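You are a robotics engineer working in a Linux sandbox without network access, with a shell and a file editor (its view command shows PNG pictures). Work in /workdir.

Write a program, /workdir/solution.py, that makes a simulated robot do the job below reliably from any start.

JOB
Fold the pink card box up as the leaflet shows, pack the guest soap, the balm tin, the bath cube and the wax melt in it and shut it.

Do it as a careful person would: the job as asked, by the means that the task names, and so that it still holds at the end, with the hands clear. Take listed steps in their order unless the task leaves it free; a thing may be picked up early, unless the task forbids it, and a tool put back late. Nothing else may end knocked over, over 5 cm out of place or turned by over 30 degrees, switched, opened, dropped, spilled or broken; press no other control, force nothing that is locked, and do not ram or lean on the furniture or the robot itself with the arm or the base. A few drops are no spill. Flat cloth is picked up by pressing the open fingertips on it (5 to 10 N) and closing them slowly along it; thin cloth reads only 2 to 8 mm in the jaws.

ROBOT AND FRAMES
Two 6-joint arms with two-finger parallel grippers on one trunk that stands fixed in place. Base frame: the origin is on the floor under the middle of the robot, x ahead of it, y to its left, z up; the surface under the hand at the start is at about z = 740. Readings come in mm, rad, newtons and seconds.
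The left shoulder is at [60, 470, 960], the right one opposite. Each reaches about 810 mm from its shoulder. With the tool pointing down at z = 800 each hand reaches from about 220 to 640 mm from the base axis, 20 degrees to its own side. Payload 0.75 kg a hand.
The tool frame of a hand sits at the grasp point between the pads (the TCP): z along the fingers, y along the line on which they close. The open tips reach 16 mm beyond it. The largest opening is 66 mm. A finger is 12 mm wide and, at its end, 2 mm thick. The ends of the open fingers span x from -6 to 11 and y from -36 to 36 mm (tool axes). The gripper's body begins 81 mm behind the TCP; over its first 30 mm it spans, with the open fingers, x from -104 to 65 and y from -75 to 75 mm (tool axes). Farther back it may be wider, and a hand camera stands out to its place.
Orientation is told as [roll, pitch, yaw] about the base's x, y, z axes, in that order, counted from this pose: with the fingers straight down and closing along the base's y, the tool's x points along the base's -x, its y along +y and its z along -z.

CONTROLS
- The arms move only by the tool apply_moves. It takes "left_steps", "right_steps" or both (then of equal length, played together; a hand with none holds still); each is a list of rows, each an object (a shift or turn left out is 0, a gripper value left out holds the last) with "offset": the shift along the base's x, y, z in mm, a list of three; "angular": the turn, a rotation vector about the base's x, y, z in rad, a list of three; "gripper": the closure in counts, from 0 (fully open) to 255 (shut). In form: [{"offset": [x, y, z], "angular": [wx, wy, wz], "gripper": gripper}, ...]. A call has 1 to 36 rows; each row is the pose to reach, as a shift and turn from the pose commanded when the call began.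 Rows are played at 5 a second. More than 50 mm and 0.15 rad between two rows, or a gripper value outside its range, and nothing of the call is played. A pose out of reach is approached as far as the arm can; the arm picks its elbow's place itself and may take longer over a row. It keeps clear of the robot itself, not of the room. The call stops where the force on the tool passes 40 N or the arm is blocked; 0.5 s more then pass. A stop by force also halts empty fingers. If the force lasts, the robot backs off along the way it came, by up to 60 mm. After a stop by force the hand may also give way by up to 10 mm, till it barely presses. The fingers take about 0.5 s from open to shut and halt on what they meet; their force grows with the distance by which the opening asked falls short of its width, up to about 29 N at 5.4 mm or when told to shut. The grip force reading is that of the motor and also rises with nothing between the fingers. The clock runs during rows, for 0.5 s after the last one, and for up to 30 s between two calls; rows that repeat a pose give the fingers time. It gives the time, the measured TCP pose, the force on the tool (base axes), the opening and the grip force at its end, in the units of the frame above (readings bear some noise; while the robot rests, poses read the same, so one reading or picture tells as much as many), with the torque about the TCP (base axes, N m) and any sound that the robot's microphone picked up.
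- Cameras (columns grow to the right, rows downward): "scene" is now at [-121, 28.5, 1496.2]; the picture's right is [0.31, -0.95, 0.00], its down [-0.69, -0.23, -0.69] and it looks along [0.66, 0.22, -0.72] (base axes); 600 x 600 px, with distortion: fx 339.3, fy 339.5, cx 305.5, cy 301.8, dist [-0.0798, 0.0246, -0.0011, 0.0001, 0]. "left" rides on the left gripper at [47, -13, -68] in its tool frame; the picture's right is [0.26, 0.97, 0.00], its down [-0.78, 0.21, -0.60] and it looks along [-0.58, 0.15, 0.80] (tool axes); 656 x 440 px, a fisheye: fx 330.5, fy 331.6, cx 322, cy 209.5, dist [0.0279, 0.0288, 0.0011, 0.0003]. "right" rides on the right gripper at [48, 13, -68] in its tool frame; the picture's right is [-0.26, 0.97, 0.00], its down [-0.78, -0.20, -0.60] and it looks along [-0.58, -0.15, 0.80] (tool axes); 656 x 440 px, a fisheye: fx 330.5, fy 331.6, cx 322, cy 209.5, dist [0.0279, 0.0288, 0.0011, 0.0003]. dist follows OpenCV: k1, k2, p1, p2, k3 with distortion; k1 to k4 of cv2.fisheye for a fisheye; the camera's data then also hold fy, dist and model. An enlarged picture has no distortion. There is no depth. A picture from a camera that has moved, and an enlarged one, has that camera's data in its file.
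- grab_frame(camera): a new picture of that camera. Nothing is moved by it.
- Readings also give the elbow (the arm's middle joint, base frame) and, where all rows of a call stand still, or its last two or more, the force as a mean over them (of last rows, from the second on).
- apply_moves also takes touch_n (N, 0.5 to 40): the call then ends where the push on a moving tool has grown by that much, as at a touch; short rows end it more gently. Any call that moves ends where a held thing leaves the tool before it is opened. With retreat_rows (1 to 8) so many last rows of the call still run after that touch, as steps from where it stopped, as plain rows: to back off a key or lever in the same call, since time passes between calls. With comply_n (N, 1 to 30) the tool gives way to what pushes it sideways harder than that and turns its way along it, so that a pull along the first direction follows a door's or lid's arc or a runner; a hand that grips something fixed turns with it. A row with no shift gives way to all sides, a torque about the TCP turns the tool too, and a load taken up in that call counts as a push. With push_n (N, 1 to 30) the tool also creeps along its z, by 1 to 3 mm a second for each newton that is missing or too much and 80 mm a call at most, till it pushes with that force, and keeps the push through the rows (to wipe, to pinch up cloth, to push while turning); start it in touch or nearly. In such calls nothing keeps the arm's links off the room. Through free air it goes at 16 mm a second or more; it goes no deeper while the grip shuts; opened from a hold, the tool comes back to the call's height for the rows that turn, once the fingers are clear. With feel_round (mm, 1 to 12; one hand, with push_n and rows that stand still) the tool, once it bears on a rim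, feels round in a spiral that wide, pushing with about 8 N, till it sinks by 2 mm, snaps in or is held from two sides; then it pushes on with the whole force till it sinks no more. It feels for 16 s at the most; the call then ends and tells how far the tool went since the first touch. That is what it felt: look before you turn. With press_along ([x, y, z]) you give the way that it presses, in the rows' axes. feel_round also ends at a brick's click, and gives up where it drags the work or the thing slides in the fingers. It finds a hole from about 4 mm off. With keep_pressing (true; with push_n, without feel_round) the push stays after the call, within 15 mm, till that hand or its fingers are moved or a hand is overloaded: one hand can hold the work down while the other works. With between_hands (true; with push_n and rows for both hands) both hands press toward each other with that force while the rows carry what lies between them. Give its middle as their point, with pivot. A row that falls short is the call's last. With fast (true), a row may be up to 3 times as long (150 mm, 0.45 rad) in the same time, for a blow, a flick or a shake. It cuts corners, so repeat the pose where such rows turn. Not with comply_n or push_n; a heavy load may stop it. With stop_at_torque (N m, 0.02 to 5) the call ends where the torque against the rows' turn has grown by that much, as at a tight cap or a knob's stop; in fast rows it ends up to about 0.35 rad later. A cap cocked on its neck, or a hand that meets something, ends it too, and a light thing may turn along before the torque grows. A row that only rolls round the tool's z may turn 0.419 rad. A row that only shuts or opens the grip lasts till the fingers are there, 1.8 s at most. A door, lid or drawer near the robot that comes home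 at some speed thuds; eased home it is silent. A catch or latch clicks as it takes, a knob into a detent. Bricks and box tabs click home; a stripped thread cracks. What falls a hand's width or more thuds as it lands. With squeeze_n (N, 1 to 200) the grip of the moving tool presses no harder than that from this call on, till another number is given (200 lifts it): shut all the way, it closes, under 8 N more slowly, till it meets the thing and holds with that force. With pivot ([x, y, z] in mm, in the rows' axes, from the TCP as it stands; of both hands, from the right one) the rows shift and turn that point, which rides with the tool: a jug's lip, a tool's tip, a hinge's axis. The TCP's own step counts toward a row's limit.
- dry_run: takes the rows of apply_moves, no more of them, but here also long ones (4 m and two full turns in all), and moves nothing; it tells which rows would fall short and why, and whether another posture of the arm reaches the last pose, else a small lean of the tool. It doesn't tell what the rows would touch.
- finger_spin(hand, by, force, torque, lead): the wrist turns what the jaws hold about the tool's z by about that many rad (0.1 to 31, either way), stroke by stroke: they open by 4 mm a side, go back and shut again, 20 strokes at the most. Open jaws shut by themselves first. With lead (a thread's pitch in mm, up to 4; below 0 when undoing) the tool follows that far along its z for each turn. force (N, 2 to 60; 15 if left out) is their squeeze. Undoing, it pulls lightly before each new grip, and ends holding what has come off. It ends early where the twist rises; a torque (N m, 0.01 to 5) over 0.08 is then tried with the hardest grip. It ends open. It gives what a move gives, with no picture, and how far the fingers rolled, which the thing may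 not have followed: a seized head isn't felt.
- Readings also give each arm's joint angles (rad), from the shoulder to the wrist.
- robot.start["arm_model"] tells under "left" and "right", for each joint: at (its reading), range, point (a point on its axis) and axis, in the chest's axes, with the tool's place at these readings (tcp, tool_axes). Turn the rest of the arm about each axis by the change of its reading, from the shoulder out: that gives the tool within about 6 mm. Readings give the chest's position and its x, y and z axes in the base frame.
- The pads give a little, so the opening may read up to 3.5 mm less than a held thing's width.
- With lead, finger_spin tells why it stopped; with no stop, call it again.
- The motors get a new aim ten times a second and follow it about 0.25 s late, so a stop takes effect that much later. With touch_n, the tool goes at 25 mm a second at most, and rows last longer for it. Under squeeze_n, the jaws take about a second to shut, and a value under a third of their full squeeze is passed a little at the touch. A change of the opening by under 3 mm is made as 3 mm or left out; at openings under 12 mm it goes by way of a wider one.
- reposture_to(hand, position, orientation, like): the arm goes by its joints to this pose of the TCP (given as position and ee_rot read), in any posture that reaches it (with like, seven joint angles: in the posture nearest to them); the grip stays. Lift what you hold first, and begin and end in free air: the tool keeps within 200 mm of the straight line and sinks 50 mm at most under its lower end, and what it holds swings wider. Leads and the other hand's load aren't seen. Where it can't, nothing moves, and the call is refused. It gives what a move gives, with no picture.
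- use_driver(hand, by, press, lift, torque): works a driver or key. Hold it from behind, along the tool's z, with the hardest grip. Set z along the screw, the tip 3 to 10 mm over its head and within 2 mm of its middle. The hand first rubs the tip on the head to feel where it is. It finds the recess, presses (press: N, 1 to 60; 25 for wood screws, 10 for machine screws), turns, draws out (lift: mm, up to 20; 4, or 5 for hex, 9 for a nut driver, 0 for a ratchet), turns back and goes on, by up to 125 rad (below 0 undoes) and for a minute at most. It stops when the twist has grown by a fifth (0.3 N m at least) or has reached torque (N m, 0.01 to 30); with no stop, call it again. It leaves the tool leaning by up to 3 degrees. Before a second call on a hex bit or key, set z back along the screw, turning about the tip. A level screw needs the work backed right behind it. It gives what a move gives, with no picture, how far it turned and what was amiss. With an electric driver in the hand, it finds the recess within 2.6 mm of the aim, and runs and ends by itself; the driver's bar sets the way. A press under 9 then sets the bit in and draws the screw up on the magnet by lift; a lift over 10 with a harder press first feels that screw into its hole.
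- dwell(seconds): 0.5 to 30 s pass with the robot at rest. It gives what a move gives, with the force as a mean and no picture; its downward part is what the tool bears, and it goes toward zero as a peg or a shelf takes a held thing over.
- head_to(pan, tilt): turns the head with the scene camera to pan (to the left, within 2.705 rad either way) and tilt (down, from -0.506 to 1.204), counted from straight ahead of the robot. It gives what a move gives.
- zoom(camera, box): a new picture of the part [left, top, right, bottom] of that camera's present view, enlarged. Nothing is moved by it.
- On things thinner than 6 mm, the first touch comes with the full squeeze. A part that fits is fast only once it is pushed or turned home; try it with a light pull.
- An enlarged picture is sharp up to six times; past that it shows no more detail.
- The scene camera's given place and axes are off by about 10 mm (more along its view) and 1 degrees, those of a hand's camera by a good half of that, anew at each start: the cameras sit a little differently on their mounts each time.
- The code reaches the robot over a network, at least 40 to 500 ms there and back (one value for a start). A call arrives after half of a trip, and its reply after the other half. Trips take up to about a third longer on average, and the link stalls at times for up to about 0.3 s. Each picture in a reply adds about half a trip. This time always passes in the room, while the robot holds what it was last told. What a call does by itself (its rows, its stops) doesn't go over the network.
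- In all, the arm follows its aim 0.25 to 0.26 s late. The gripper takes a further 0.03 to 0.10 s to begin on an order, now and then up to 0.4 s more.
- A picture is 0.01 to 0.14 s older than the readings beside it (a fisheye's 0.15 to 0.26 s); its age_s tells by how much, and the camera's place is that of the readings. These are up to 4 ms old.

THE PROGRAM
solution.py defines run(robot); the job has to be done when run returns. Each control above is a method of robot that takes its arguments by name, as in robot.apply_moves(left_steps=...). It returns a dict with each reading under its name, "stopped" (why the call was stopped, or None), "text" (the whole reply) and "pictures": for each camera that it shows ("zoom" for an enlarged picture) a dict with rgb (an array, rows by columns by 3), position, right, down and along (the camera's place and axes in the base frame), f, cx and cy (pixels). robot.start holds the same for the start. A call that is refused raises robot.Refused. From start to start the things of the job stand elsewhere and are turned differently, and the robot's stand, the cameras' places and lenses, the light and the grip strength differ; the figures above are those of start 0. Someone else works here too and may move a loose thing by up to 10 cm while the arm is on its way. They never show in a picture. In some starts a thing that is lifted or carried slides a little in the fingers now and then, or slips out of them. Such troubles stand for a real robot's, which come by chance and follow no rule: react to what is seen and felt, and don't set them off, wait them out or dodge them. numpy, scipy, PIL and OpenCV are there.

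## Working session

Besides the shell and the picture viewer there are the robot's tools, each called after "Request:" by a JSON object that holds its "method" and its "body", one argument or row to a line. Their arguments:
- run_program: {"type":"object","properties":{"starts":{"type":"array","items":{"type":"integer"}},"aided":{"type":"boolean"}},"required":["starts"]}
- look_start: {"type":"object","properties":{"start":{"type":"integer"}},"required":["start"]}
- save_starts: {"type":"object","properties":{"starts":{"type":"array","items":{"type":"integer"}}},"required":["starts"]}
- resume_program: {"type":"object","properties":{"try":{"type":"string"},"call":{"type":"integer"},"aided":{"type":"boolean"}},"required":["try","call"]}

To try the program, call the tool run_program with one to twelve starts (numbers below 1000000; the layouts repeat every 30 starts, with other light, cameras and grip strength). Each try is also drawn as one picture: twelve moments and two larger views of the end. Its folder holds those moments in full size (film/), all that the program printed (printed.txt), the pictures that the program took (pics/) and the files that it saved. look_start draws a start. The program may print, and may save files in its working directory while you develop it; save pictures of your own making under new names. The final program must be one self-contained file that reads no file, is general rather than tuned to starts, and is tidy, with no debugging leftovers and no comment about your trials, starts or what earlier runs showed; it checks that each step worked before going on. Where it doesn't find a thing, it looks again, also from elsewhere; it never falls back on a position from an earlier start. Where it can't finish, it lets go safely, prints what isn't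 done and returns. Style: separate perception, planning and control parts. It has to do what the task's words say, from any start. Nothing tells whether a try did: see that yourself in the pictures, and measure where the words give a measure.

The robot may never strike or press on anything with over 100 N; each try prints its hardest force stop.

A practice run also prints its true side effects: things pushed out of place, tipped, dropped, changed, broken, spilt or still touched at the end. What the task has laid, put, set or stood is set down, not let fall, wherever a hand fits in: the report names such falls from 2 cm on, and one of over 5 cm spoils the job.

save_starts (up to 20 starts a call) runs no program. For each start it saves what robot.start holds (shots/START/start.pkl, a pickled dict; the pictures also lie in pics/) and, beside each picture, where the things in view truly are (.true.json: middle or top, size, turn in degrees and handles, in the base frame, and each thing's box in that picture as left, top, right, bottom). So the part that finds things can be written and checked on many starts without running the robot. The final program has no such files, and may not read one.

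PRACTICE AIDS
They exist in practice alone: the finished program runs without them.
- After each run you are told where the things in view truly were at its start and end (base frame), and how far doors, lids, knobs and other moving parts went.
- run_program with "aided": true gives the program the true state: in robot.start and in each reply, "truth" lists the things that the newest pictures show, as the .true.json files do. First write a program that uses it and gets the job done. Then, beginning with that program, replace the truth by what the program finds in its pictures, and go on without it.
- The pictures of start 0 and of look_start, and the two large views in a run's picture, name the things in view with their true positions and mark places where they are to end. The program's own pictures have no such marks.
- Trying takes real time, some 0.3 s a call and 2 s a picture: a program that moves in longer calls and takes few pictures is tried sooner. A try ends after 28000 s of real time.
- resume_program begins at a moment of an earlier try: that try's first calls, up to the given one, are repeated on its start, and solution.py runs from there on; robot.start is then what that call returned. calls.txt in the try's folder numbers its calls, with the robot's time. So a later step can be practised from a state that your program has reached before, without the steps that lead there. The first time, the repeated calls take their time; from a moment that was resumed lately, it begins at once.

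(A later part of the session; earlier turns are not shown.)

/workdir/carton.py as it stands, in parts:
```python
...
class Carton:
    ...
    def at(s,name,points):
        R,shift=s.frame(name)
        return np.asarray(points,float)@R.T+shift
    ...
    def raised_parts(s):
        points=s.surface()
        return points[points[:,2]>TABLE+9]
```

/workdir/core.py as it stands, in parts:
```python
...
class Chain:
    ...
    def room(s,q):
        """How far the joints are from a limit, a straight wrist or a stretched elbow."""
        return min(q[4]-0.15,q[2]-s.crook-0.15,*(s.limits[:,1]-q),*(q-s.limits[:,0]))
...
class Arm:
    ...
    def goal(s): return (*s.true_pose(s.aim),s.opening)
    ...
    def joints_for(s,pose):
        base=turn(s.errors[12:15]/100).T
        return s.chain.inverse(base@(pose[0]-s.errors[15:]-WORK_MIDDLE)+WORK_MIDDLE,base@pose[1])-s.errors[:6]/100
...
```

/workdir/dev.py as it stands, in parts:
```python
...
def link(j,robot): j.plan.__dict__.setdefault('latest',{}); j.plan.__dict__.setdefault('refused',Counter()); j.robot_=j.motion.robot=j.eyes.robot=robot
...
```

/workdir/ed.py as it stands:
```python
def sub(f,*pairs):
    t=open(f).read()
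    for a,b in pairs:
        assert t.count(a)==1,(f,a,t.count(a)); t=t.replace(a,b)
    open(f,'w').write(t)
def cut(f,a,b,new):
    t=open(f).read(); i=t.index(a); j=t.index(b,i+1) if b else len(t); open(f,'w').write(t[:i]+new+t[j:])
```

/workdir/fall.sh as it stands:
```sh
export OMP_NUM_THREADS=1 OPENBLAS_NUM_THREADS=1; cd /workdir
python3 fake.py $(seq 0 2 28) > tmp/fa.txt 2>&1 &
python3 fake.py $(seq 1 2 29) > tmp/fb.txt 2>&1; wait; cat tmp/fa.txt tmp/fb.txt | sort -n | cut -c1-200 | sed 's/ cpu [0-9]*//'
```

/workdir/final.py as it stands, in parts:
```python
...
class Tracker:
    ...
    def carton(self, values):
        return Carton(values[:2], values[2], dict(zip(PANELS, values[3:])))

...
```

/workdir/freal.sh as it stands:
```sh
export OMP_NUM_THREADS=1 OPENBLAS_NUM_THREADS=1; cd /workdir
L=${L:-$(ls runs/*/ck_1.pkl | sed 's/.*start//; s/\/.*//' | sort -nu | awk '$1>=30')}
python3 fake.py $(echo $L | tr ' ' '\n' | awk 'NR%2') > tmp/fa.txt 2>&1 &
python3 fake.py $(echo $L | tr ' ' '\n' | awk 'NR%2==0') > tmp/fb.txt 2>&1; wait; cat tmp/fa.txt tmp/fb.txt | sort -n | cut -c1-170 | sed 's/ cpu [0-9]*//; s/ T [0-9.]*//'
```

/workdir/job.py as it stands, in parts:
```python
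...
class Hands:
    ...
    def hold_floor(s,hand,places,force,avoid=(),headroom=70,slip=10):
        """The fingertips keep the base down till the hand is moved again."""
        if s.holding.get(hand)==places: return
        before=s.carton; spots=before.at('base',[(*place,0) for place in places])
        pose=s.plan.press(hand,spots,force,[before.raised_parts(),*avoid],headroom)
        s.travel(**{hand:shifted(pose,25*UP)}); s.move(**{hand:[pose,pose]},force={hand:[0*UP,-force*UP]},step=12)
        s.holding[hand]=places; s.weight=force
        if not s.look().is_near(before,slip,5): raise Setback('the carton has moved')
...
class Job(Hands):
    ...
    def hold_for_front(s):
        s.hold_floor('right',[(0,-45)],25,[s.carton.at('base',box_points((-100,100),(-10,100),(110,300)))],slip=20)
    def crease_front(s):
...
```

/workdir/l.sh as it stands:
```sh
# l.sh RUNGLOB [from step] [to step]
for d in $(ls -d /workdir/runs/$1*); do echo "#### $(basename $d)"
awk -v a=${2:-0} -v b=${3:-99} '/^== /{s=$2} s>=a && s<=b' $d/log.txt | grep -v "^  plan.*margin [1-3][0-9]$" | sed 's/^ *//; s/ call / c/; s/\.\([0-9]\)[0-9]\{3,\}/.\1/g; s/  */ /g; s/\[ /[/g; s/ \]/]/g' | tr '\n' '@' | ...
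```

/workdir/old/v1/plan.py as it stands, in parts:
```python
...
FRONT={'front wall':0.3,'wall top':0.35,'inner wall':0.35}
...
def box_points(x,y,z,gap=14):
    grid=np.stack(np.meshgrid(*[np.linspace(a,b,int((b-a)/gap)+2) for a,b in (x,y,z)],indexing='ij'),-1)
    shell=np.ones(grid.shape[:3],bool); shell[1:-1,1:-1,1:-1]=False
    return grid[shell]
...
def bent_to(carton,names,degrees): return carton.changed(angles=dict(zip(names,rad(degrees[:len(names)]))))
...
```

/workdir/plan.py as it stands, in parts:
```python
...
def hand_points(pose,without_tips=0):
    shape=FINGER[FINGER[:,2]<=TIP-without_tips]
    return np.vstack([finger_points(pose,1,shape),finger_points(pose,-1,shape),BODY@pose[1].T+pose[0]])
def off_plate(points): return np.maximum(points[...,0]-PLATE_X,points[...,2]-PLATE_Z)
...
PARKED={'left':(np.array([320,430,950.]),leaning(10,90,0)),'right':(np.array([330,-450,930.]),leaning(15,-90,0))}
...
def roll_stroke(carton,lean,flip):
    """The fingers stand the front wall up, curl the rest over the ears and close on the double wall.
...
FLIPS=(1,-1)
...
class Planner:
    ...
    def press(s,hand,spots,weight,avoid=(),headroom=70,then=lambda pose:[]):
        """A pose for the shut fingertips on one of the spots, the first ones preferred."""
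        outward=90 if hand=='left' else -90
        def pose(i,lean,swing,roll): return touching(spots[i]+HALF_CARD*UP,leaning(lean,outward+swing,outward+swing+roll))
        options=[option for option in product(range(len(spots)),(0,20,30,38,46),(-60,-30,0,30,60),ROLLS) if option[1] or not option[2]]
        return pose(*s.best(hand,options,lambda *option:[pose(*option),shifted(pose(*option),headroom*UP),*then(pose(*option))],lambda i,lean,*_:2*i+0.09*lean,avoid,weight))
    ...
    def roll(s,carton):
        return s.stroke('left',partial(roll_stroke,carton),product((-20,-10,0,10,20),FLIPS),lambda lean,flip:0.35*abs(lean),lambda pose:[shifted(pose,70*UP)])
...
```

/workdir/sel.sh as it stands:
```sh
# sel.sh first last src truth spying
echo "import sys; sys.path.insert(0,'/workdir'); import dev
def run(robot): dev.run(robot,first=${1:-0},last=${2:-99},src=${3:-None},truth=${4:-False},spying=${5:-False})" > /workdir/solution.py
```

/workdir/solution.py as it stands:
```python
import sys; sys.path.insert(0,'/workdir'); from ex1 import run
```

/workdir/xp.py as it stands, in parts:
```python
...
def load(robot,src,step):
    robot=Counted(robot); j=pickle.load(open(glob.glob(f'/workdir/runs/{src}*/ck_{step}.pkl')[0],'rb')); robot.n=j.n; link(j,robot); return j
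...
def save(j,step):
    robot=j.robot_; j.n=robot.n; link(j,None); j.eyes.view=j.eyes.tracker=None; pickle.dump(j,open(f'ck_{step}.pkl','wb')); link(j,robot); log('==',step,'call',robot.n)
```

```bash
cd /workdir
time bash fall.sh; cat fake.py
```

```text
0 T 592.4 
1 T 591.4 20l:7
2 T 566.8 20l:4
3 T 586.2 
4 T 583.6 
5 T 577.2 
6 T 596.2 
7 T 582.2 
8 T 3.6 1l:4 | 1:hands have no room to drag the blank | 1:UNFINISHED moving the carton into reach
9 T 593.0 
10 T 588.2 
11 T 565.8 
12 T 569.6 10l:7 | 20l:4
13 T 577.8 
14 T 564.2 
15 T 583.4 20l:5
16 T 590.0 
17 T 584.8 10l:7
18 T 573.0 
19 T 593.6 
20 T 572.8 
21 T 593.0 
22 T 589.6 
23 T 583.0 
24 T 592.0 
25 T 587.0 
26 T 594.2 
27 T 590.2 
28 T 575.0 
29 T 581.4 
# offline dry run with a perfectly tracking arm (checks reach and typos):  fake.py LAYOUT...
import sys,pickle,os; sys.path.insert(0,'/workdir')
import dev,job,geo
from dev import *
from core import *
from scipy.spatial.transform import Rotation as Rot
class Fake:
    fake=1; wall=0
    class Refused(Exception): pass
    def __init__(s,n):
        s.start=pickle.load(open(f'/workdir/shots/{n}/start.pkl','rb')); s.r=dict(s.start,text='',stopped=None,time_s=0)
        s.a={h:Arm(h,s.start) for h in HANDS}; s.cmd={h:s.a[h].sent for h in HANDS}; s.soft=0
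    def apply_moves(s,**k):
        s.soft=k.get('squeeze_n',s.soft)
        for h in HANDS:
            if h+'_steps' not in k: continue
            p0,R0=s.cmd[h]; a=s.a[h]; row=k[h+'_steps'][-1]; p,R=p0+row['offset'],turn(row['angular'])@R0; a.q=a.chain.inverse(p,R)
            assert all(0<=r['gripper']<=255 for r in k[h+'_steps'])
            s.cmd[h]=(p,R); a.q=a.q+SAG*a.chain.weight(a.q); q=np.zeros(7); q[JOINTS]=a.q; p,R=a.chain.forward(a.q)[:2]
            s.r[h+'_joint angles']=q; s.r[h+'_position']=p; s.r[h+'_ee_rot']=Rot.from_matrix(R@DOWNWARD.T).as_euler('xyz'); s.r[h+'_width']=max(38 if s.soft==16 else 8.5 if Fake.wall and h=='left' else 2,66*(1-row['gripper']/255)); n=len(k[h+'_steps'])
        s.r['time_s']=round(s.r['time_s']+.2*n+.8,1)
        return dict(s.r,text='heard: click, click' if s.soft==9 else '')
    def dwell(s,**k): return dict(s.r)
ROLL=Job.roll_front
def layout(n):
    import json
    st=pickle.load(open(f'/workdir/shots/{n}/start.pkl','rb')); L=pickle.load(open('/workdir/tmp/layouts2.pkl','rb')); return L[n]
def S1(yaw,xmin,dx,dy,dyaw,room):
    ahead,left,_=Carton((0,0),yaw).surface().max(0)
    return Carton((dx+min(max(room.edge+100,xmin),room.leaflet-ahead-4),dy+min(-40,room.tray_right-left-9)),yaw+dyaw)
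def dry(n,last=int(os.environ.get('LAST',99))):
    blank,room,treats=layout(n%30); real=sorted(glob.glob(f'/workdir/runs/*_start{n}/ck_1.pkl'))[-1:] if n>=30 else []; errors={}
    if real:
        old=pickle.load(open(real[0],'rb')); blank,room=old.carton,old.eyes.room; errors={h:a.errors for h,a in old.arms.items()}
    def survey(s): [setattr(s.arms[h],'errors',e) for h,e in errors.items()]; s.park(*HANDS); s.carton=blank; s.eyes.room=room; s.plan.obstacles=room.obstacles; s.eyes.treats=dict(treats); [s.plan.tour(h,blank) for h in HANDS]
    Fake.wall=0
    if os.environ.get('S2'): x,y,th=eval(os.environ['S2']); job.back_station=lambda room:Carton((x,min(y,room.tray_right-150)),th)
    def roll(s): Fake.wall=1; return ROLL(s)
    if os.environ.get('S1'): job.front_station=partial(S1,*eval(os.environ['S1']))
    Job.roll_front=roll; Job.survey=survey; DevEyes.find_treats=lambda s,c:0; DevEyes.spot_treats=lambda *a:1
    geo._log=None; dev.run(Fake(n%30),last=last)
if __name__=='__main__':
    for n in map(int,sys.argv[1:]):
        os.makedirs(f'/workdir/tmp/f{n}',exist_ok=True); os.chdir(f'/workdir/tmp/f{n}'); t=time.time()
        try: dry(n)
        except Exception: traceback.print_exc()
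        step=0; out=[]
        for l in open('log.txt'):
            w=l.split()
            if w[0]=='==': step=w[1]; T=w[-1]
            elif w[0]=='plan' and int(w[-1])<int(os.environ.get('M',8)): out.append(f'{step}{w[1][0]}:{w[-1]}')
            elif w[0]=='!!': out.append(f"{step}:{' '.join(w[1:])}".replace('SETBACK the ','').replace(' hand has',''))
        print(n,'T',T,'cpu %.0f'%(time.time()-t),' | '.join(dict.fromkeys(out)),flush=True)
real	2m42.736s
user	5m0.121s
sys	0m0.583s
```

```bash
cd /workdir; cat tmp/s3.py | head -30; cat > tmp/o4.py <<'E'
import sys; sys.path.insert(0,'/workdir')
from dev import *
s=pickle.load(open('/workdir/runs/097_start40/ck_10.pkl','rb')); arm=s.arms['left']; print(arm.chain.limits.round(2).tolist(),arm.errors[:6].round(1))
tree=cKDTree(np.vstack([s.plan.obstacles,hand_points(s.arms['right'].goal())]))
for lean,flip in product((-20,-10,0,10),FLIPS):
    path=roll_stroke(s.carton,lean,flip)[0]; Q=np.array([arm.joints_for(p) for p in path]); room=[arm.chain.room(q) for q in Q]; i=int(np.argmin(room))
    pl=[off_plate(hand_points(p)).min() for p in path]; ob=[tree.query(hand_points(p,20))[0].min() for p in path]
    print(lean,flip,'room %.2f'%room[i],i,Q[i].round(2).tolist(),'plate %.0f'%min(pl),np.argmin(pl),'obst %.0f'%min(ob),np.argmin(ob),'jump %.1f'%np.abs(np.diff(Q[::2],axis=0)).max())
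E
python3 tmp/o4.py; bash freal.sh
```

```text
import sys; sys.path.insert(0,'/workdir')
from dev import *
def why(j,hand,poses,avoid=()):
    tree=cKDTree(np.vstack([j.plan.obstacles,hand_points(j.arms[OTHER[hand]].goal()),*avoid])); arm=j.arms[hand]
    qs=[arm.joints_for(p) for p in poses]; r=[arm.chain.room(q) for q in qs]; q=qs[int(np.argmin(r))]
    lim=np.r_[q[4]-.15,q[2]-arm.chain.crook-.15,arm.chain.limits[:,1]-q,q-arm.chain.limits[:,0]]
    P=[hand_points(p,20) for p in poses]
    return dict(joint=round(150*min(r)),which=int(lim.argmin()),plate=round(min(2*off_plate(p).min() for p in P)),table=round(min(2.5*(p[-len(BODY):,2].min()-TABLE-3) for p in P)),obst=round(min(1.5*(tree.query(p)[0].min()-4) for p in P)),jump=round(np.abs(np.diff(qs,axis=0)).max(),1))
if __name__=='__main__':
  j=pickle.load(open(f'/workdir/runs/083_start37/ck_6.pkl','rb')); c=j.carton; name='near front ear'; print(show(c),np.round(j.arms['left'].errors,1))
  away=unit((c.at(name,on_panel(name,0))-j.arms['left'].chain.shoulder)*[1,1,0]); res=[]
  for out,lean,swing,flip in product((45,34,25),(0,10,20,30,40),range(-180,180,20),FLIPS):
    path=ear_stroke(c,name,150,out,tan(lean)*spin(swing)@away-UP,flip)[0]; w=why(j,'left',[backed(path[0],45,30),opened(path[0],30)]+path[::2])
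    res.append((min(w['joint'],w['plate'],w['obst'],-100 if w['jump']>2 else 99),(out,lean,swing,flip),w))
  for r in sorted(res,key=lambda r:-r[0])[:14]: print(r)
[[-3.05, 3.05], [-1.82, 1.22], [0.03, 3.11], [-3.05, 3.05], [-1.83, 2.2], [-3.05, 3.05]] [ 0.1  0.4 -0.6  3.1 -3.1 -2.2]
-20 1 room 0.13 16 [0.86, 1.09, 0.77, 0.3, 1.5, 1.42] plate 69 0 obst 3 15 jump 1.5
-20 -1 room 0.13 16 [0.87, 1.09, 0.78, 0.3, 1.5, -1.72] plate 35 0 obst 5 16 jump 4.8
-10 1 room 0.14 9 [0.9, 0.61, 1.77, 1.11, 0.29, 0.39] plate 53 0 obst 5 16 jump 2.1
-10 -1 room 0.14 9 [0.91, 0.61, 1.77, 1.11, 0.29, -2.74] plate 24 3 obst 2 16 jump 4.2
0 1 room -0.03 9 [0.99, 0.6, 1.79, 0.06, 0.12, 1.5] plate 40 0 obst 2 15 jump 3.1
0 -1 room -0.05 8 [1.0, 0.6, 1.96, 3.1, 0.35, 1.6] plate 10 2 obst 3 15 jump 3.2
10 1 room 0.13 9 [1.07, 0.61, 1.78, -1.15, 0.28, 2.77] plate 28 0 obst 3 15 jump 4.1
10 -1 room 0.13 9 [1.08, 0.61, 1.77, -1.16, 0.28, -0.36] plate -3 1 obst 3 15 jump 2.1
31 
33 
34 10l:7
35 
36 
37 13l:6
39 
40 
41 
43 
45 
50 
57 
61 
75 
87 
91 
102 10l:7 | 20l:4
110 
121 
132 10l:7 | 20l:5
```

```bash
cd /workdir; cat > tmp/o5.py <<'E'
import sys; sys.path.insert(0,'/workdir')
from dev import *
import plan; plan.log=lambda *a:print(*a[2:],end=' ')
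for r in ('092_start40','092_start41','092_start43','092_start37','083_start35','074_start110'):
  s=pickle.load(open(f'/workdir/runs/{r}/ck_8.pkl','rb')); link(s,None); c=s.carton; print(r,end=' ')
  for box in (((-100,100),(-10,100),(110,300)),((-100,100),(-25,100),(95,300))):
    for h in HANDS: s.arms[h].aim=s.arms[h].joints_for(PARKED[h])
    try:
        p=s.plan.press('right',c.at('base',[(0,-45,0),(0,-55,0)]),25,[c.raised_parts(),c.at('base',box_points(*box))]); s.arms['right'].aim=s.arms['right'].joints_for(p); s.arms['right'].opening=0
        s.plan.roll(c.bent_to(FRONT,(45,48,7)))
    except Setback as e: print(e,end='')
    print('|',end='')
  print()
E
python3 tmp/o5.py
```

```text
092_start40 (1, 30, 30, 90) margin 30 (-20, 1) margin 15 |(0, 38, 30, 90) margin 16 (-20, 1) margin 25 |
092_start41 (1, 30, 30, 90) margin 30 (-10, 1) margin 14 |(0, 38, 30, 90) margin 17 (-10, 1) margin 21 |
092_start43 (1, 30, 30, 90) margin 29 (-20, 1) margin 17 |(0, 38, 30, 90) margin 17 (-20, 1) margin 25 |
092_start37 (1, 30, 30, 90) margin 29 (-10, 1) margin 12 |(0, 38, 30, 90) margin 17 (-10, 1) margin 22 |
083_start35 (1, 30, 30, 90) margin 30 (-20, 1) margin 17 |(0, 38, 30, 90) margin 17 (-20, 1) margin 26 |
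074_start110 (1, 30, 30, 90) margin 30 (-20, 1) margin 15 |(0, 38, 30, 90) margin 17 (-20, 1) margin 25 |
```

```bash
cd /workdir; python3 - <<'E'
from ed import *
sub('job.py',("s.hold_floor('right',[(0,-45)],25,[s.carton.at('base',box_points((-100,100),(-10,100),(110,300)))]","s.hold_floor('right',[(0,-45),(0,-56)],25,[s.carton.at('base',box_points((-100,100),(-25,100),(95,300)))]"))
E
LAST=11 L="40 41 43 37" bash freal.sh; bash sel.sh 0 99 None False False; cat solution.py
```

```text
37 
40 
41 
43 
import sys; sys.path.insert(0,'/workdir'); import dev
def run(robot): dev.run(robot,first=0,last=99,src=None,truth=False,spying=False)
```

Request:
{"method": "run_program", "body": {
  "starts": [46,47,48,49],
  "aided": true
}}

```text
start 46: the program ran to its end; ended at 178 s after 80 calls; force stops 0; side effects: none; picture: runs/098_start46/film.png
truly, at the start (base frame, mm): pink card box middle [434.0, -85.0, 741.0], turned 167.0 degrees; guest soap middle [338.0, 232.0, 757.0], turned -85.0 degrees; pink card box inside top [434.0, -87.0, 743.0], turned 167.0 degrees; balm tin middle [406.0, 212.0, 755.0], turned -89.0 degrees; bath cube middle [472.0, 243.0, 758.0], turned -96.0 degrees; wax melt middle [540.0, 225.0, 755.0], turned -83.0 degrees; pink card box right side middle [315.0, -59.0, 741.0], turned to 0.0 degrees (shut 90.0, open 0.0); treat tray middle [438.0, 219.0, 745.0], turned -89.0 degrees; pink card box right back ear middle [292.0, -163.0, 741.0], turned to 0.0 degrees (shut 90.0, open 0.0); pink card box right front ear middle [338.0, 46.0, 741.0], turned to -0.0 degrees (shut 90.0, open 0.0); pink card box back wall middle [411.0, -190.0, 741.0], turned to -0.0 degrees (shut 90.0, open 0.0); pink card box front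 wall middle [457.0, 20.0, 741.0], turned to -0.0 degrees (shut 90.0, open 0.0); pink card box wall top middle [464.0, 48.0, 741.0], turned to -0.0 degrees (shut 90.0, open 0.0); pink card box inner wall middle [470.0, 75.0, 741.0], turned to -0.0 degrees (shut 90.0, open 0.0); pink card box right lid wing middle [279.0, -268.0, 741.0], turned to 0.0 degrees (shut 90.0, open 0.0); pink card box left side middle [553.0, -112.0, 741.0], turned to 0.0 degrees (shut 90.0, open 0.0)
truly, at the end (base frame, mm): pink card box middle [351.0, -60.0, 742.0], turned -156.0 degrees; guest soap middle [338.0, 232.0, 757.0], turned -85.0 degrees; pink card box inside top [351.0, -61.0, 743.0], turned -156.0 degrees; balm tin middle [406.0, 212.0, 755.0], turned -89.0 degrees; bath cube middle [472.0, 243.0, 758.0], turned -96.0 degrees; wax melt middle [540.0, 225.0, 755.0], turned -83.0 degrees; pink card box right lid wing middle [334.0, -299.0, 742.0], turned to 0.0 degrees (shut 90.0, open 0.0); pink card box lid flap middle [475.0, -340.0, 742.0], turned to -0.0 degrees (shut 90.0, open 0.0); pink card box lid middle [435.0, -251.0, 742.0], turned to 0.0 degrees (shut 90.0, open 0.0); treat tray middle [438.0, 219.0, 745.0], turned -89.0 degrees; pink card box right back ear middle [282.0, -206.0, 742.0], turned to 0.0 degrees (shut 90.0, open 0.0); purple t-shirt middle [625.0, 444.0, 780.0], its own corners (two of the hem, then the upper outer ends) [[621.0, 364.0, 746.0], [602.0, 439.0, 745.0], [723.0, 460.0, 745.0], [552.0, 383.0, 747.0]], the middle of its top edge [677.0, 534.0, 745.0], 17% lying open; returns basket middle [635.0, 435.0, 782.0], turned 0.0 degrees; pink card box back wall middle [394.0, -158.0, 742.0], turned to -0.0 degrees (shut 90.0, open 0.0);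 pink card box left lid wing middle [539.0, -209.0, 742.0], turned to 0.1 degrees (shut 90.0, open 0.0); blue jeans middle [631.0, -615.0, 780.0], its own corners (two of the hem, then the upper outer ends) [[500.0, -638.0, 785.0], [606.0, -714.0, 769.0], [710.0, -714.0, 746.0], [657.0, -616.0, 750.0]], the middle of its top edge [715.0, -629.0, 745.0], 22% lying open
truly, parts that move: pink card box right side turns from 90 (shut) to 0 (open) degrees: 0 at the start, 0 to 0 on the way, 0 at the end; pink card box right back ear turns from 90 (shut) to 0 (open) degrees: 0 at the start, 0 to 0 on the way, 0 at the end; pink card box right front ear turns from 90 (shut) to 0 (open) degrees: -0 at the start, -0 to -0 on the way, 0 at the end; pink card box back wall turns from 90 (shut) to 0 (open) degrees: -0 at the start, -0 to -0 on the way, -0 at the end; pink card box front wall turns from 90 (shut) to 0 (open) degrees: -0 at the start, -0.1 to -0 on the way, 0 at the end; pink card box wall top turns from 90 (shut) to 0 (open) degrees: -0 at the start, -0.2 to -0 on the way, -0.1 at the end; pink card box inner wall turns from 90 (shut) to 0 (open) degrees: -0 at the start, -0 to 0.2 on the way, 0.1 at the end; pink card box right lid wing turns from 90 (shut) to 0 (open) degrees: 0 at the start, 0 to 0 on the way, 0 at the end

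start 47: the program ran to its end; ended at 682 s after 314 calls; force stops 0; side effects: none; picture: runs/098_start47/film.png
truly, at the start (base frame, mm): pink card box middle [472.0, -157.0, 741.0], turned -177.0 degrees; guest soap middle [338.0, 247.0, 757.0], turned -83.0 degrees; pink card box inside top [472.0, -159.0, 743.0], turned -177.0 degrees; balm tin middle [407.0, 228.0, 755.0], turned -87.0 degrees; bath cube middle [472.0, 262.0, 758.0], turned -94.0 degrees; wax melt middle [540.0, 245.0, 755.0], turned -81.0 degrees; treat tray middle [439.0, 236.0, 745.0], turned -87.0 degrees; pink card box right front ear middle [345.0, -57.0, 741.0], turned to -0.0 degrees (shut 90.0, open 0.0); pink card box right side middle [350.0, -164.0, 741.0], turned to 0.0 degrees (shut 90.0, open 0.0); pink card box right back ear middle [357.0, -271.0, 741.0], turned to 0.0 degrees (shut 90.0, open 0.0); pink card box front wall middle [466.0, -50.0, 741.0], turned to -0.0 degrees (shut 90.0, open 0.0); pink card box wall top middle [465.0, -21.0, 741.0], turned to -0.0 degrees (shut 90.0, open 0.0); purple t-shirt middle [625.0, 444.0, 780.0], its own corners (two of the hem, then the upper outer ends) [[621.0, 364.0, 746.0], [602.0, 439.0, 745.0], [723.0, 460.0, 745.0], [552.0, 383.0, 747.0]], the middle of its top edge [677.0, 534.0, 745.0], 17% lying open; pink card box inner wall middle [463.0, 7.0, 741.0], turned to -0.0 degrees (shut 90.0, open 0.0); returns basket middle [635.0, 435.0, 782.0], turned 0.0 degrees; pink card box back wall middle [478.0, -264.0, 741.0], turned to -0.0 degrees (shut 90.0, open 0.0)
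truly, at the end (base frame, mm): pink card box middle [397.0, 4.0, 741.0], turned 158.0 degrees; guest soap middle [354.0, 222.0, 757.0], turned -82.0 degrees; pink card box inside top [397.0, 2.0, 743.0], turned 158.0 degrees; balm tin middle [407.0, 229.0, 755.0], turned -87.0 degrees; bath cube middle [471.0, 262.0, 758.0], turned -94.0 degrees; wax melt middle [540.0, 246.0, 755.0], turned -81.0 degrees; pink card box lid flap middle [305.0, -226.0, 882.0], turned to 43.7 degrees (shut 90.0, open 0.0); pink card box left lid wing middle [418.0, -195.0, 829.0], turned to 86.6 degrees (shut 90.0, open 0.0); pink card box lid middle [328.0, -169.0, 812.0], turned to 14.6 degrees (shut 90.0, open 0.0); treat tray middle [439.0, 237.0, 745.0], turned -87.0 degrees; pink card box right lid wing middle [244.0, -125.0, 829.0], turned to 81.9 degrees (shut 90.0, open 0.0); purple t-shirt middle [625.0, 444.0, 780.0], its own corners (two of the hem, then the upper outer ends) [[621.0, 364.0, 746.0], [602.0, 439.0, 745.0], [723.0, 460.0, 745.0], [552.0, 383.0, 747.0]], the middle of its top edge [677.0, 534.0, 745.0], 17% lying open; returns basket middle [635.0, 435.0, 782.0], turned 0.0 degrees; blue jeans middle [631.0, -615.0, 780.0], its own corners (two of the hem, then the upper outer ends) [[500.0, -638.0, 785.0], [606.0, -714.0, 769.0], [710.0, -714.0, 746.0], [657.0, -616.0, 750.0]], the middle of its top edge [715.0, -629.0, 745.0], 22% lying open; pink card box right front ear middle [363.0, 102.0, 768.0], turned to 89.6 degrees (shut 90.0, open 0.0); orders basket middle [635.0, -615.0, 782.0], turned 0.0 degrees
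truly, parts that move: pink card box right front ear turns from 90 (shut) to 0 (open) degrees: -0 at the start, -78.7 to 150.1 on the way, 89.6 at the end; pink card box right side turns from 90 (shut) to 0 (open) degrees: 0 at the start, 0 to 161.2 on the way, 88.7 at the end; pink card box right back ear turns from 90 (shut) to 0 (open) degrees: 0 at the start, -78.6 to 163.4 on the way, 84.8 at the end; pink card box front wall turns from 90 (shut) to 0 (open) degrees: -0 at the start, -0.1 to 91.7 on the way, 89.5 at the end; pink card box wall top turns from 90 (shut) to 0 (open) degrees: -0 at the start, -0.1 to 97.3 on the way, 80.1 at the end; pink card box inner wall turns from 90 (shut) to 0 (open) degrees: -0 at the start, -0 to 111.5 on the way, 99 at the end; pink card box back wall turns from 90 (shut) to 0 (open) degrees: -0 at the start, -2.5 to 44.8 on the way, 25.2 at the end; pink card box right lid wing turns from 90 (shut) to 0 (open) degrees: 0 at the start, 0 to 118.5 on the way, 81.9 at the end

start 48: the program ran to its end; ended at 895 s after 364 calls; force stops 2, the hardest at 40 N; side effects: none; picture: runs/098_start48/film.png
truly, at the start (base frame, mm): pink card box middle [485.0, -6.0, 741.0], turned 169.0 degrees; guest soap middle [389.0, 300.0, 757.0], turned -95.0 degrees; pink card box inside top [484.0, -8.0, 743.0], turned 169.0 degrees; balm tin middle [453.0, 268.0, 755.0], turned -99.0 degrees; bath cube middle [523.0, 287.0, 758.0], turned -106.0 degrees; wax melt middle [587.0, 257.0, 755.0], turned -93.0 degrees; pink card box right back ear middle [345.0, -88.0, 741.0], turned to 0.0 degrees (shut 90.0, open 0.0); pink card box right side middle [365.0, 17.0, 741.0], turned to 0.0 degrees (shut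 90.0, open 0.0); pink card box back wall middle [465.0, -111.0, 741.0], turned to -0.0 degrees (shut 90.0, open 0.0); pink card box right lid wing middle [335.0, -194.0, 741.0], turned to 0.0 degrees (shut 90.0, open 0.0); pink card box right front ear middle [385.0, 123.0, 741.0], turned to -0.0 degrees (shut 90.0, open 0.0); pink card box lid middle [445.0, -212.0, 741.0], turned to 0.0 degrees (shut 90.0, open 0.0); pink card box front wall middle [505.0, 99.0, 741.0], turned to -0.0 degrees (shut 90.0, open 0.0); treat tray middle [485.0, 269.0, 745.0], turned -99.0 degrees; pink card box wall top middle [510.0, 128.0, 741.0], turned to -0.0 degrees (shut 90.0, open 0.0); pink card box left back ear middle [584.0, -134.0, 741.0], turned to 0.0 degrees (shut 90.0, open 0.0)
truly, at the end (base frame, mm): pink card box middle [430.0, 15.0, 741.0], turned 164.0 degrees; guest soap middle [378.0, -9.0, 754.0], turned -106.0 degrees; pink card box inside top [429.0, 13.0, 743.0], turned 164.0 degrees; balm tin middle [456.0, -28.0, 752.0], turned -116.0 degrees; bath cube middle [473.0, 26.0, 755.0], turned -107.0 degrees; wax melt middle [396.0, 48.0, 752.0], turned -109.0 degrees; pink card box lid flap middle [380.0, -160.0, 934.0], turned to 40.7 degrees (shut 90.0, open 0.0); treat tray middle [485.0, 269.0, 745.0], turned -99.0 degrees; pink card box lid middle [388.0, -132.0, 846.0], turned to 19.3 degrees (shut 90.0, open 0.0); pink card box left lid wing middle [482.0, -142.0, 857.0], turned to 86.5 degrees (shut 90.0, open 0.0); pink card box right lid wing middle [299.0, -91.0, 857.0], turned to 75.0 degrees (shut 90.0, open 0.0); pink card box wall top middle [451.0, 90.0, 793.0], turned to 83.3 degrees (shut 90.0, open 0.0); purple t-shirt middle [675.0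, 494.0, 780.0], its own corners (two of the hem, then the upper outer ends) [[671.0, 414.0, 746.0], [652.0, 489.0, 745.0], [773.0, 510.0, 745.0], [602.0, 433.0, 747.0]], the middle of its top edge [727.0, 584.0, 745.0], 17% lying open; pink card box front wall middle [452.0, 94.0, 767.0], turned to 89.5 degrees (shut 90.0, open 0.0); pink card box inner wall middle [450.0, 87.0, 768.0], turned to 95.9 degrees (shut 90.0, open 0.0); blue jeans middle [681.0, -565.0, 780.0], its own corners (two of the hem, then the upper outer ends) [[550.0, -588.0, 785.0], [656.0, -664.0, 769.0], [760.0, -664.0, 746.0], [707.0, -566.0, 750.0]], the middle of its top edge [765.0, -579.0, 745.0], 22% lying open
truly, parts that move: pink card box right back ear turns from 90 (shut) to 0 (open) degrees: 0 at the start, -77.6 to 162.4 on the way, 88.2 at the end; pink card box right side turns from 90 (shut) to 0 (open) degrees: 0 at the start, 0 to 160.9 on the way, 88.7 at the end; pink card box back wall turns from 90 (shut) to 0 (open) degrees: -0 at the start, -3.1 to 89.3 on the way, 44.2 at the end; pink card box right lid wing turns from 90 (shut) to 0 (open) degrees: 0 at the start, 0 to 118.2 on the way, 75 at the end; pink card box right front ear turns from 90 (shut) to 0 (open) degrees: -0 at the start, -77.7 to 149.1 on the way, 89.9 at the end; pink card box lid turns from 90 (shut) to 0 (open) degrees: 0 at the start, -0.1 to 78.8 on the way, 19.3 at the end; pink card box front wall turns from 90 (shut) to 0 (open) degrees: -0 at the start, -0 to 91.4 on the way, 89.5 at the end; pink card box wall top turns from 90 (shut) to 0 (open) degrees: -0 at the start, -0.2 to 98.3 on the way, 83.3 at the end

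start 49: the program ran to its end; ended at 713 s after 299 calls; force stops 0; side effects: none; picture: runs/098_start49/film.png
truly, at the start (base frame, mm): pink card box middle [472.0, -44.0, 741.0], turned -176.0 degrees; guest soap middle [399.0, 286.0, 757.0], turned -85.0 degrees; pink card box inside top [472.0, -46.0, 743.0], turned -176.0 degrees; balm tin middle [467.0, 265.0, 755.0], turned -89.0 degrees; bath cube middle [533.0, 297.0, 758.0], turned -96.0 degrees; wax melt middle [601.0, 278.0, 755.0], turned -83.0 degrees; treat tray middle [499.0, 272.0, 745.0], turned -89.0 degrees; pink card box right side middle [350.0, -52.0, 741.0], turned to 0.0 degrees (shut 90.0, open 0.0); pink card box right front ear middle [343.0, 55.0, 741.0], turned to -0.0 degrees (shut 90.0, open 0.0); pink card box right back ear middle [356.0, -159.0, 741.0], turned to 0.0 degrees (shut 90.0, open 0.0); purple t-shirt middle [675.0, 494.0, 780.0], its own corners (two of the hem, then the upper outer ends) [[671.0, 414.0, 746.0], [652.0, 489.0, 745.0], [773.0, 510.0, 745.0], [602.0, 433.0, 747.0]], the middle of its top edge [727.0, 584.0, 745.0], 17% lying open; pink card box front wall middle [465.0, 63.0, 741.0], turned to -0.0 degrees (shut 90.0, open 0.0); pink card box wall top middle [463.0, 91.0, 741.0], turned to -0.0 degrees (shut 90.0, open 0.0); returns basket middle [685.0, 485.0, 782.0], turned 0.0 degrees; pink card box inner wall middle [462.0, 120.0, 741.0], turned to -0.0 degrees (shut 90.0, open 0.0); pink card box back wall middle [478.0, -152.0, 741.0], turned to -0.0 degrees (shut 90.0, open 0.0)
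truly, at the end (base frame, mm): pink card box middle [400.0, 4.0, 741.0], turned 158.0 degrees; balm tin middle [421.0, -36.0, 752.0], turned -112.0 degrees; wax melt middle [371.0, 41.0, 752.0], turned -113.0 degrees; treat tray middle [499.0, 272.0, 745.0], turned -89.0 degrees; pink card box left back ear middle [433.0, -95.0, 767.0], turned to 89.4 degrees (shut 90.0, open 0.0); pink card box wall top middle [429.0, 76.0, 793.0], turned to 80.2 degrees (shut 90.0, open 0.0); purple t-shirt middle [675.0, 494.0, 780.0], its own corners (two of the hem, then the upper outer ends) [[671.0, 414.0, 746.0], [652.0, 489.0, 745.0], [773.0, 510.0, 745.0], [602.0, 433.0, 747.0]], the middle of its top edge [727.0, 584.0, 745.0], 17% lying open; blue jeans middle [681.0, -565.0, 780.0], its own corners (two of the hem, then the upper outer ends) [[550.0, -588.0, 785.0], [656.0, -664.0, 769.0], [760.0, -664.0, 746.0], [707.0, -566.0, 750.0]], the middle of its top edge [765.0, -579.0, 745.0], 22% lying open; orders basket middle [685.0, -565.0, 782.0], turned 0.0 degrees; pink card box back wall middle [368.0, -73.0, 767.0], turned to 87.5 degrees (shut 90.0, open 0.0); pink card box front wall middle [431.0, 79.0, 767.0], turned to 89.6 degrees (shut 90.0, open 0.0); pink card box inner wall middle [428.0, 73.0, 769.0], turned to 99.3 degrees (shut 90.0, open 0.0); returns basket middle [685.0, 485.0, 782.0], turned 0.0 degrees; pink card box lid flap middle [426.0, 69.0, 771.0], turned to 86.6 degrees (shut 90.0, open 0.0); pink card box right side middle [310.0, 41.0, 767.0], turned to 89.3 degrees (shut 90.0, open 0.0); pink card box right lid wing middle [312.0, 35.0, 772.0], turned to 87.9 degrees (shut 90.0, open 0.0)
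truly, parts that move: pink card box right side turns from 90 (shut) to 0 (open) degrees: 0 at the start, 0 to 160.6 on the way, 89.3 at the end; pink card box right front ear turns from 90 (shut) to 0 (open) degrees: -0 at the start, -76 to 146 on the way, 89.6 at the end; pink card box right back ear turns from 90 (shut) to 0 (open) degrees: 0 at the start, -76 to 162.5 on the way, 89.6 at the end; pink card box front wall turns from 90 (shut) to 0 (open) degrees: -0 at the start, -0 to 91.5 on the way, 89.6 at the end; pink card box wall top turns from 90 (shut) to 0 (open) degrees: -0 at the start, -0 to 97.4 on the way, 80.2 at the end; pink card box inner wall turns from 90 (shut) to 0 (open) degrees: -0 at the start, -0 to 111.4 on the way, 99.3 at the end; pink card box back wall turns from 90 (shut) to 0 (open) degrees: -0 at the start, -3.6 to 87.5 on the way, 87.5 at the end; pink card box lid flap turns from 90 (shut) to 0 (open) degrees: 0 at the start, 0 to 101.2 on the way, 86.6 at the end
```

```bash
cd /workdir; bash l.sh 098_start46 | cut -c1-900; bash l.sh 098_start47 19 | cut -c1-1500;  bash l.sh 098_start48 13 | cut -c1-1500
```

```text
#### 098_start46
== 0 c0 t 0 ; calibration [1.5 2. 1.3 1.6 1.9 1.2 1.9 1.6 1.3 1.3 1. 1.7] ; room edge 245.0 leaflet 610.0 tray [433.9 222.6 748.] 2.0 right 152 (426,-84,-12.4)  ; gauge d(8.5,-1.5,-0.2) 
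== 1 c35 t 85.4 ; 42 (324,-57,15.5)  ; 50 (327,-57,18.9)  ; 57 (335,-58,21.4)  ; 64 (339,-59,22.8)  ; 71 (342,-58,23.6)  ; 76 (342,-58,24.0)  ; !! UNFINISHED moving the carton into reach
#### 098_start47
== 19 c237 t 550.5 ; grip right 2.4 lag 3.2 ; 245 (407,-5,-22.7) B=25 L=16 P=44 
== 20 c245 t 567.9 ; 248 (404,-1,-22.6)  ; treat guest soap [348. 242.9 768.] 96.0 1.42 ; treat balm tin [415.5 223.4 765.] 0.0 1.45 ; treat bath cube [480. 254.9 770.] 88.0 1.48 ; treat wax melt [549. 238.4 764.] 100.0 1.40 ; treat guest soap [365. 217.9 768.] 96.0 0.97 ; !! SETBACK the guest soap has moved ; 256 (404,-1,-22.6)  ; 257 (404,-1,-22.6)  ; treat guest soap [363. 217.4 768.] 96.0 1.43 ; treat balm tin [415.5 223.4 765.] 0.0 1.44 ; treat bath cube [480. 254.9 770.] 88.0 1.48 ; treat wax melt [549. 238.4 764.] 100.0 1.40 ; treat guest soap [366.5 216.4 768.] 96.0 0.76 ; !! SETBACK the guest soap has moved ; 265 (404,-1,-22.6)  ; 266 (404,-1,-22.6)  ; treat guest soap [363. 217.4 768.] 96.0 1.43 ; treat balm tin [415.5 223.4 765.] 0.0 1.45 ; treat bath cube [480. 254.9 770.] 88.0 1.48 ; treat wax melt [549. 238.4 764.] 100.0 1.40 ; treat guest soap [365. 217.9 768.] 96.0 0.78 ; !! SETBACK the guest soap has moved ; 274 (404,-1,-22.6)  ; 275 (404,-1,-22.6)  ; treat guest soap [363. 217.4 768.] 96.0 1.43 ; treat balm tin [415.5 223.4 765.] 0.0 1.45 ; treat bath cube [480. 254.9 770.] 88.0 1.48 ; treat wax melt [549. 238.4 764.] 100.0 1.40 ; treat guest soap [365. 217.9 768.] 96.0 0.75 ; !! SETBACK the guest soap has moved ; 283 (404,-1,-22.6)  ; 284 (404,-1,-22.6)  ; treat guest soap [363. 217.4 768.] 96.0 1.43 ; treat balm tin [415.5 223.4 765.] 0.0 1.45 ; treat bath cube [480. 254.9 770.] 88.0 1.48 ; treat wax melt [549. 238.4 764.] 100.0 1.40 ; treat guest soap [36
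#### 098_start48
== 13 c212 t 522.4 ; plan left (1, 38, 60, 180) margin 7 ; 218 (409,-3,-22.0)  ; grip right 1.8 lag 1.5 ; 224 (411,-5,-22.6) fbe=84 fbe~ ; 226 (411,-5,-22.6) fbe~
== 14 c226 t 561.9
== 15 c226 t 561.9 ; 231 (410,-2,-23.1)  ; grip right 1.8 lag 1.1 ; 237 (410,-3,-23.5) B=26 L=26 
== 16 c237 t 585.3 ; grip right 1.8 lag 2.8 ; 243 (410,-3,-23.4) fw=55 
== 17 c243 t 601.4 ; grip right 1.8 lag 1.2 ; 251 (411,-3,-23.0) B=4 L=6 nw=88 ERR nw+7 nw~ ; 253 (410,-3,-22.9) nw=82 
== 18 c253 t 631.1 ; grip right 1.8 lag 1.9 ; 258 (410,-3,-23.1) fw=87 
== 19 c258 t 648.4 ; grip right 2.1 lag 2.5 ; 266 (409,-5,-23.5) B=26 L=16 P=42 
== 20 c266 t 666.5 ; 269 (408,-2,-23.5)  ; treat guest soap [389. 302.6 768.] 84.0 1.47 ; treat balm tin [453.5 271.1 765.] 0.0 1.61 ; treat bath cube [522.5 290.6 770.] 76.0 1.49 ; treat wax melt [585.5 260.6 764.] 92.0 1.35 ; treat guest soap [391. 304.6 768.] 84.0 1.28 ; held guest soap 39.4 ; put 39.4 2.7 ; treat balm tin [455.5 271.6 765.] 0.0 1.73 ; held balm tin 40.5 ; put 40.5 0.7 ; plan left (0, 90, 10, -1) margin 8 ; treat bath cube [524.5 292.6 770.] 76.0 1.63 ; held bath cube 37.1 ; put 37.1 3.6 ; treat wax melt [587.5 264.1 764.] 88.0 1.46 ; held wax melt 35.5 ; put 35.5 3.0 ; 312 (408,-2,-23.5)  ; treat guest soap [354.5 -18.4 768.] 72.0 1.30 ; treat balm tin [429.5 -45.4 765.] 0.0 1.65 ; treat bath cube [450.5 5.6 770.] 72.0 1.35 ; treat wax melt [377. 37.1 764.] 64.0 1.28
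== 21 c313 t 769.3 ; text: stopped in row 18 (right hand): the force on the tool passed its limit at 40 N (the readings are from after the stop); the commanded pose is now the measured one ; !! SETBACK stopped in row 18 (right hand): the force on the tool passed its limit at 40 N (the readings are from after the stop); the commanded pose is now the measured one ; 325 (435,31,-15.0) B=32 L=26 P=102 nw=77 ERR d(0.6,-3.0,0.0) L+8 P+61 q0.88 ; grip left 8.3 lag 1.4 ; 332 (412,3,-21.6) q0.83 ; text: stopped in row 14 (right hand): the force on the tool passed its limit at 40 N (the readings are from after the stop); the commanded pose is now the measured one ; !! SETBACK stopped in row 14 (right hand): the force on the tool passed its limit at 40 N (the readings are from after the stop); the commanded pose is now the measured one ; 344 (438,18,-12.2) B=35 ERR L+7 P+63 q0.86 ; grip left 8.3 lag 2.3 ; 349 (413,2,-21.4) B=38 L=20  ; F354r=34 ; 355 (429,9,-15.1) B=85 L=47 P=40 ERR fbe-6  ; !! SETBACK the left hand cannot reach ; 360 (435,19,-15.1) B=43 L=21 fbe=88 nw=75 ERR d(2.8,7.5,-0.1) tilt-21  ; !! UNFINISHED folding the back wall and lid
```

```bash
cd /workdir; python3 lk.py 098_start46 3 400 42 50 76; cp tmp/a.png tmp/b.png; python3 lk.py 098_start48 3 400 312 325 344 355 360 251 ; python3 -c "
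from PIL import Image
a=Image.open('tmp/b.png');b=Image.open('tmp/a.png');W=Image.new('RGB',(1200,1200));W.paste(a,(0,0));W.paste(b,(0,400));W.save('tmp/a.png')"; grep plan runs/098_start46/log.txt | head -8;  bash l.sh 098_start48 0 12 | cut -c1-800
```

```text
  plan left (0, 20, 30, 90) margin 30
  plan right (0, 0, 0, 0) margin 30
  plan left (0, 0, 0, 0) margin 30
  plan right (0, 0, 0, 0) margin 30
  plan left (0, 0, 0, 0) margin 30
  plan right (0, 0, 0, 0) margin 30
  plan left (0, 0, 0, 0) margin 30
  plan right (0, 0, 0, 0) margin 30
#### 098_start48
== 0 c0 t 0 ; calibration [1.3 0.4 0.8 0.9 1.9 0.5 1. 0.7 1. 1.1 1. 1.1] ; room edge 305.0 leaflet 680.0 tray [488.4 272.1 748.] 172.0 right 187 (490,-1,-10.2)  ; gauge d(-4.7,-5.3,-0.7) 
== 1 c33 t 96.0 ; 39 (391,-36,27.5)  ; 45 (395,-40,30.7)  ; 50 (396,-40,31.2)  ; 55 (398,-40,32.0)  ; 60 (400,-42,32.6) 
== 2 c60 t 154.6 ; 63 (400,-43,32.7)  ; 70 (400,-42,32.5) L=5  ; 77 (401,-42,32.4) L=33 
== 3 c77 t 188.6 ; 84 (400,-40,31.8) tilt=10 L=11  ; grip left 3.8 lag 7.8 ; 91 (401,-46,31.9) tilt=-0 L=20 fs=55  ; 93 (393,-46,32.4) tilt=20 L=23 ERR d(-1.5,0.1,0.1)  ; grip right 2.9 lag 2.2 ; 101 (398,-47,33.5) tilt=1 fs=55 ns=57  ; 103 (398,-47,33.4) ns=52 
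== 4 c103 t 254.5 ; 107 (398,-47,33.4)  ; 114 (399,-47,33.4) ns=85 nfe=-38 nbe=-38 nfe~
== 5 c114 t 277.6 ; F118l=33 ; 121 (399,-46,33.4) fs=86 ffe=-37 fbe=-37 
== 6 c121 t 295.1 ; grip left 1.9 lag 1.0 ; 127 (399,-46,32.9) nfe=76 ERR d(1.5,0.2,-0.1) 
== 7 c127 t 317.6 ; grip left 1.8 lag 1.5 ; 133 (399,-45,33.2) ffe=78 
== 8 c133 t 336.9 ; 139 (397,-48,33.3) tilt=3 L=6 ERR d(1.8,0.6,-0.2)  ; !! SETBACK the blank did not rise ; 144 (397,-49,33.0) tilt=-0 T=-5 L=11 ERR d(1.5,0.2,-0.2)  ; 148 (397,-49,33.0) L=14  ; 155 (397,-49,33.0) L=32  ; 161 (398,-48,32.6) tilt=9 L=10 ERR d(2.0,0.2,-0.1)  ; grip left 4.6 lag 1.4 ; 168 (404,-55,33.4) tilt=-0 F=10 T=16 I=16 L=21  ; 171 (404,-55,33.5) F=36 T=38 I=6 ERR F+11 T-10 
== 9 c171 t 436.6 ; 176 (407,-58,32.8) F=44 T=51 I=-2 ERR I-8 
== 10 c176 t 446.7 ; plan left (-20, 1) margin 3 ; 185 (409,-60,32.5) F=71 T=62 I=33 fs=86 ns=85 nfe=83 ERR F-20 ffe-20 nfe-16  ; width 9.6 ; text: heard: click, click ; width 10.2 heard: click, click ; 194 (410,-63,32.7) T=80 I=100 fs=91 ffe=90 ns=90 nfe=90 ERR F-19 
== 11 c194 t 471.6 ; grip left 8.3 lag 3.4 ; 201 (409,-2,-21.4) F=90 
== 12 c201 t 487.4 ; 205 (409,-2,-21.3)  ; grip left 1.9 lag 0.8 ; 212 (410,-2,-22.1) nbe=88 
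```

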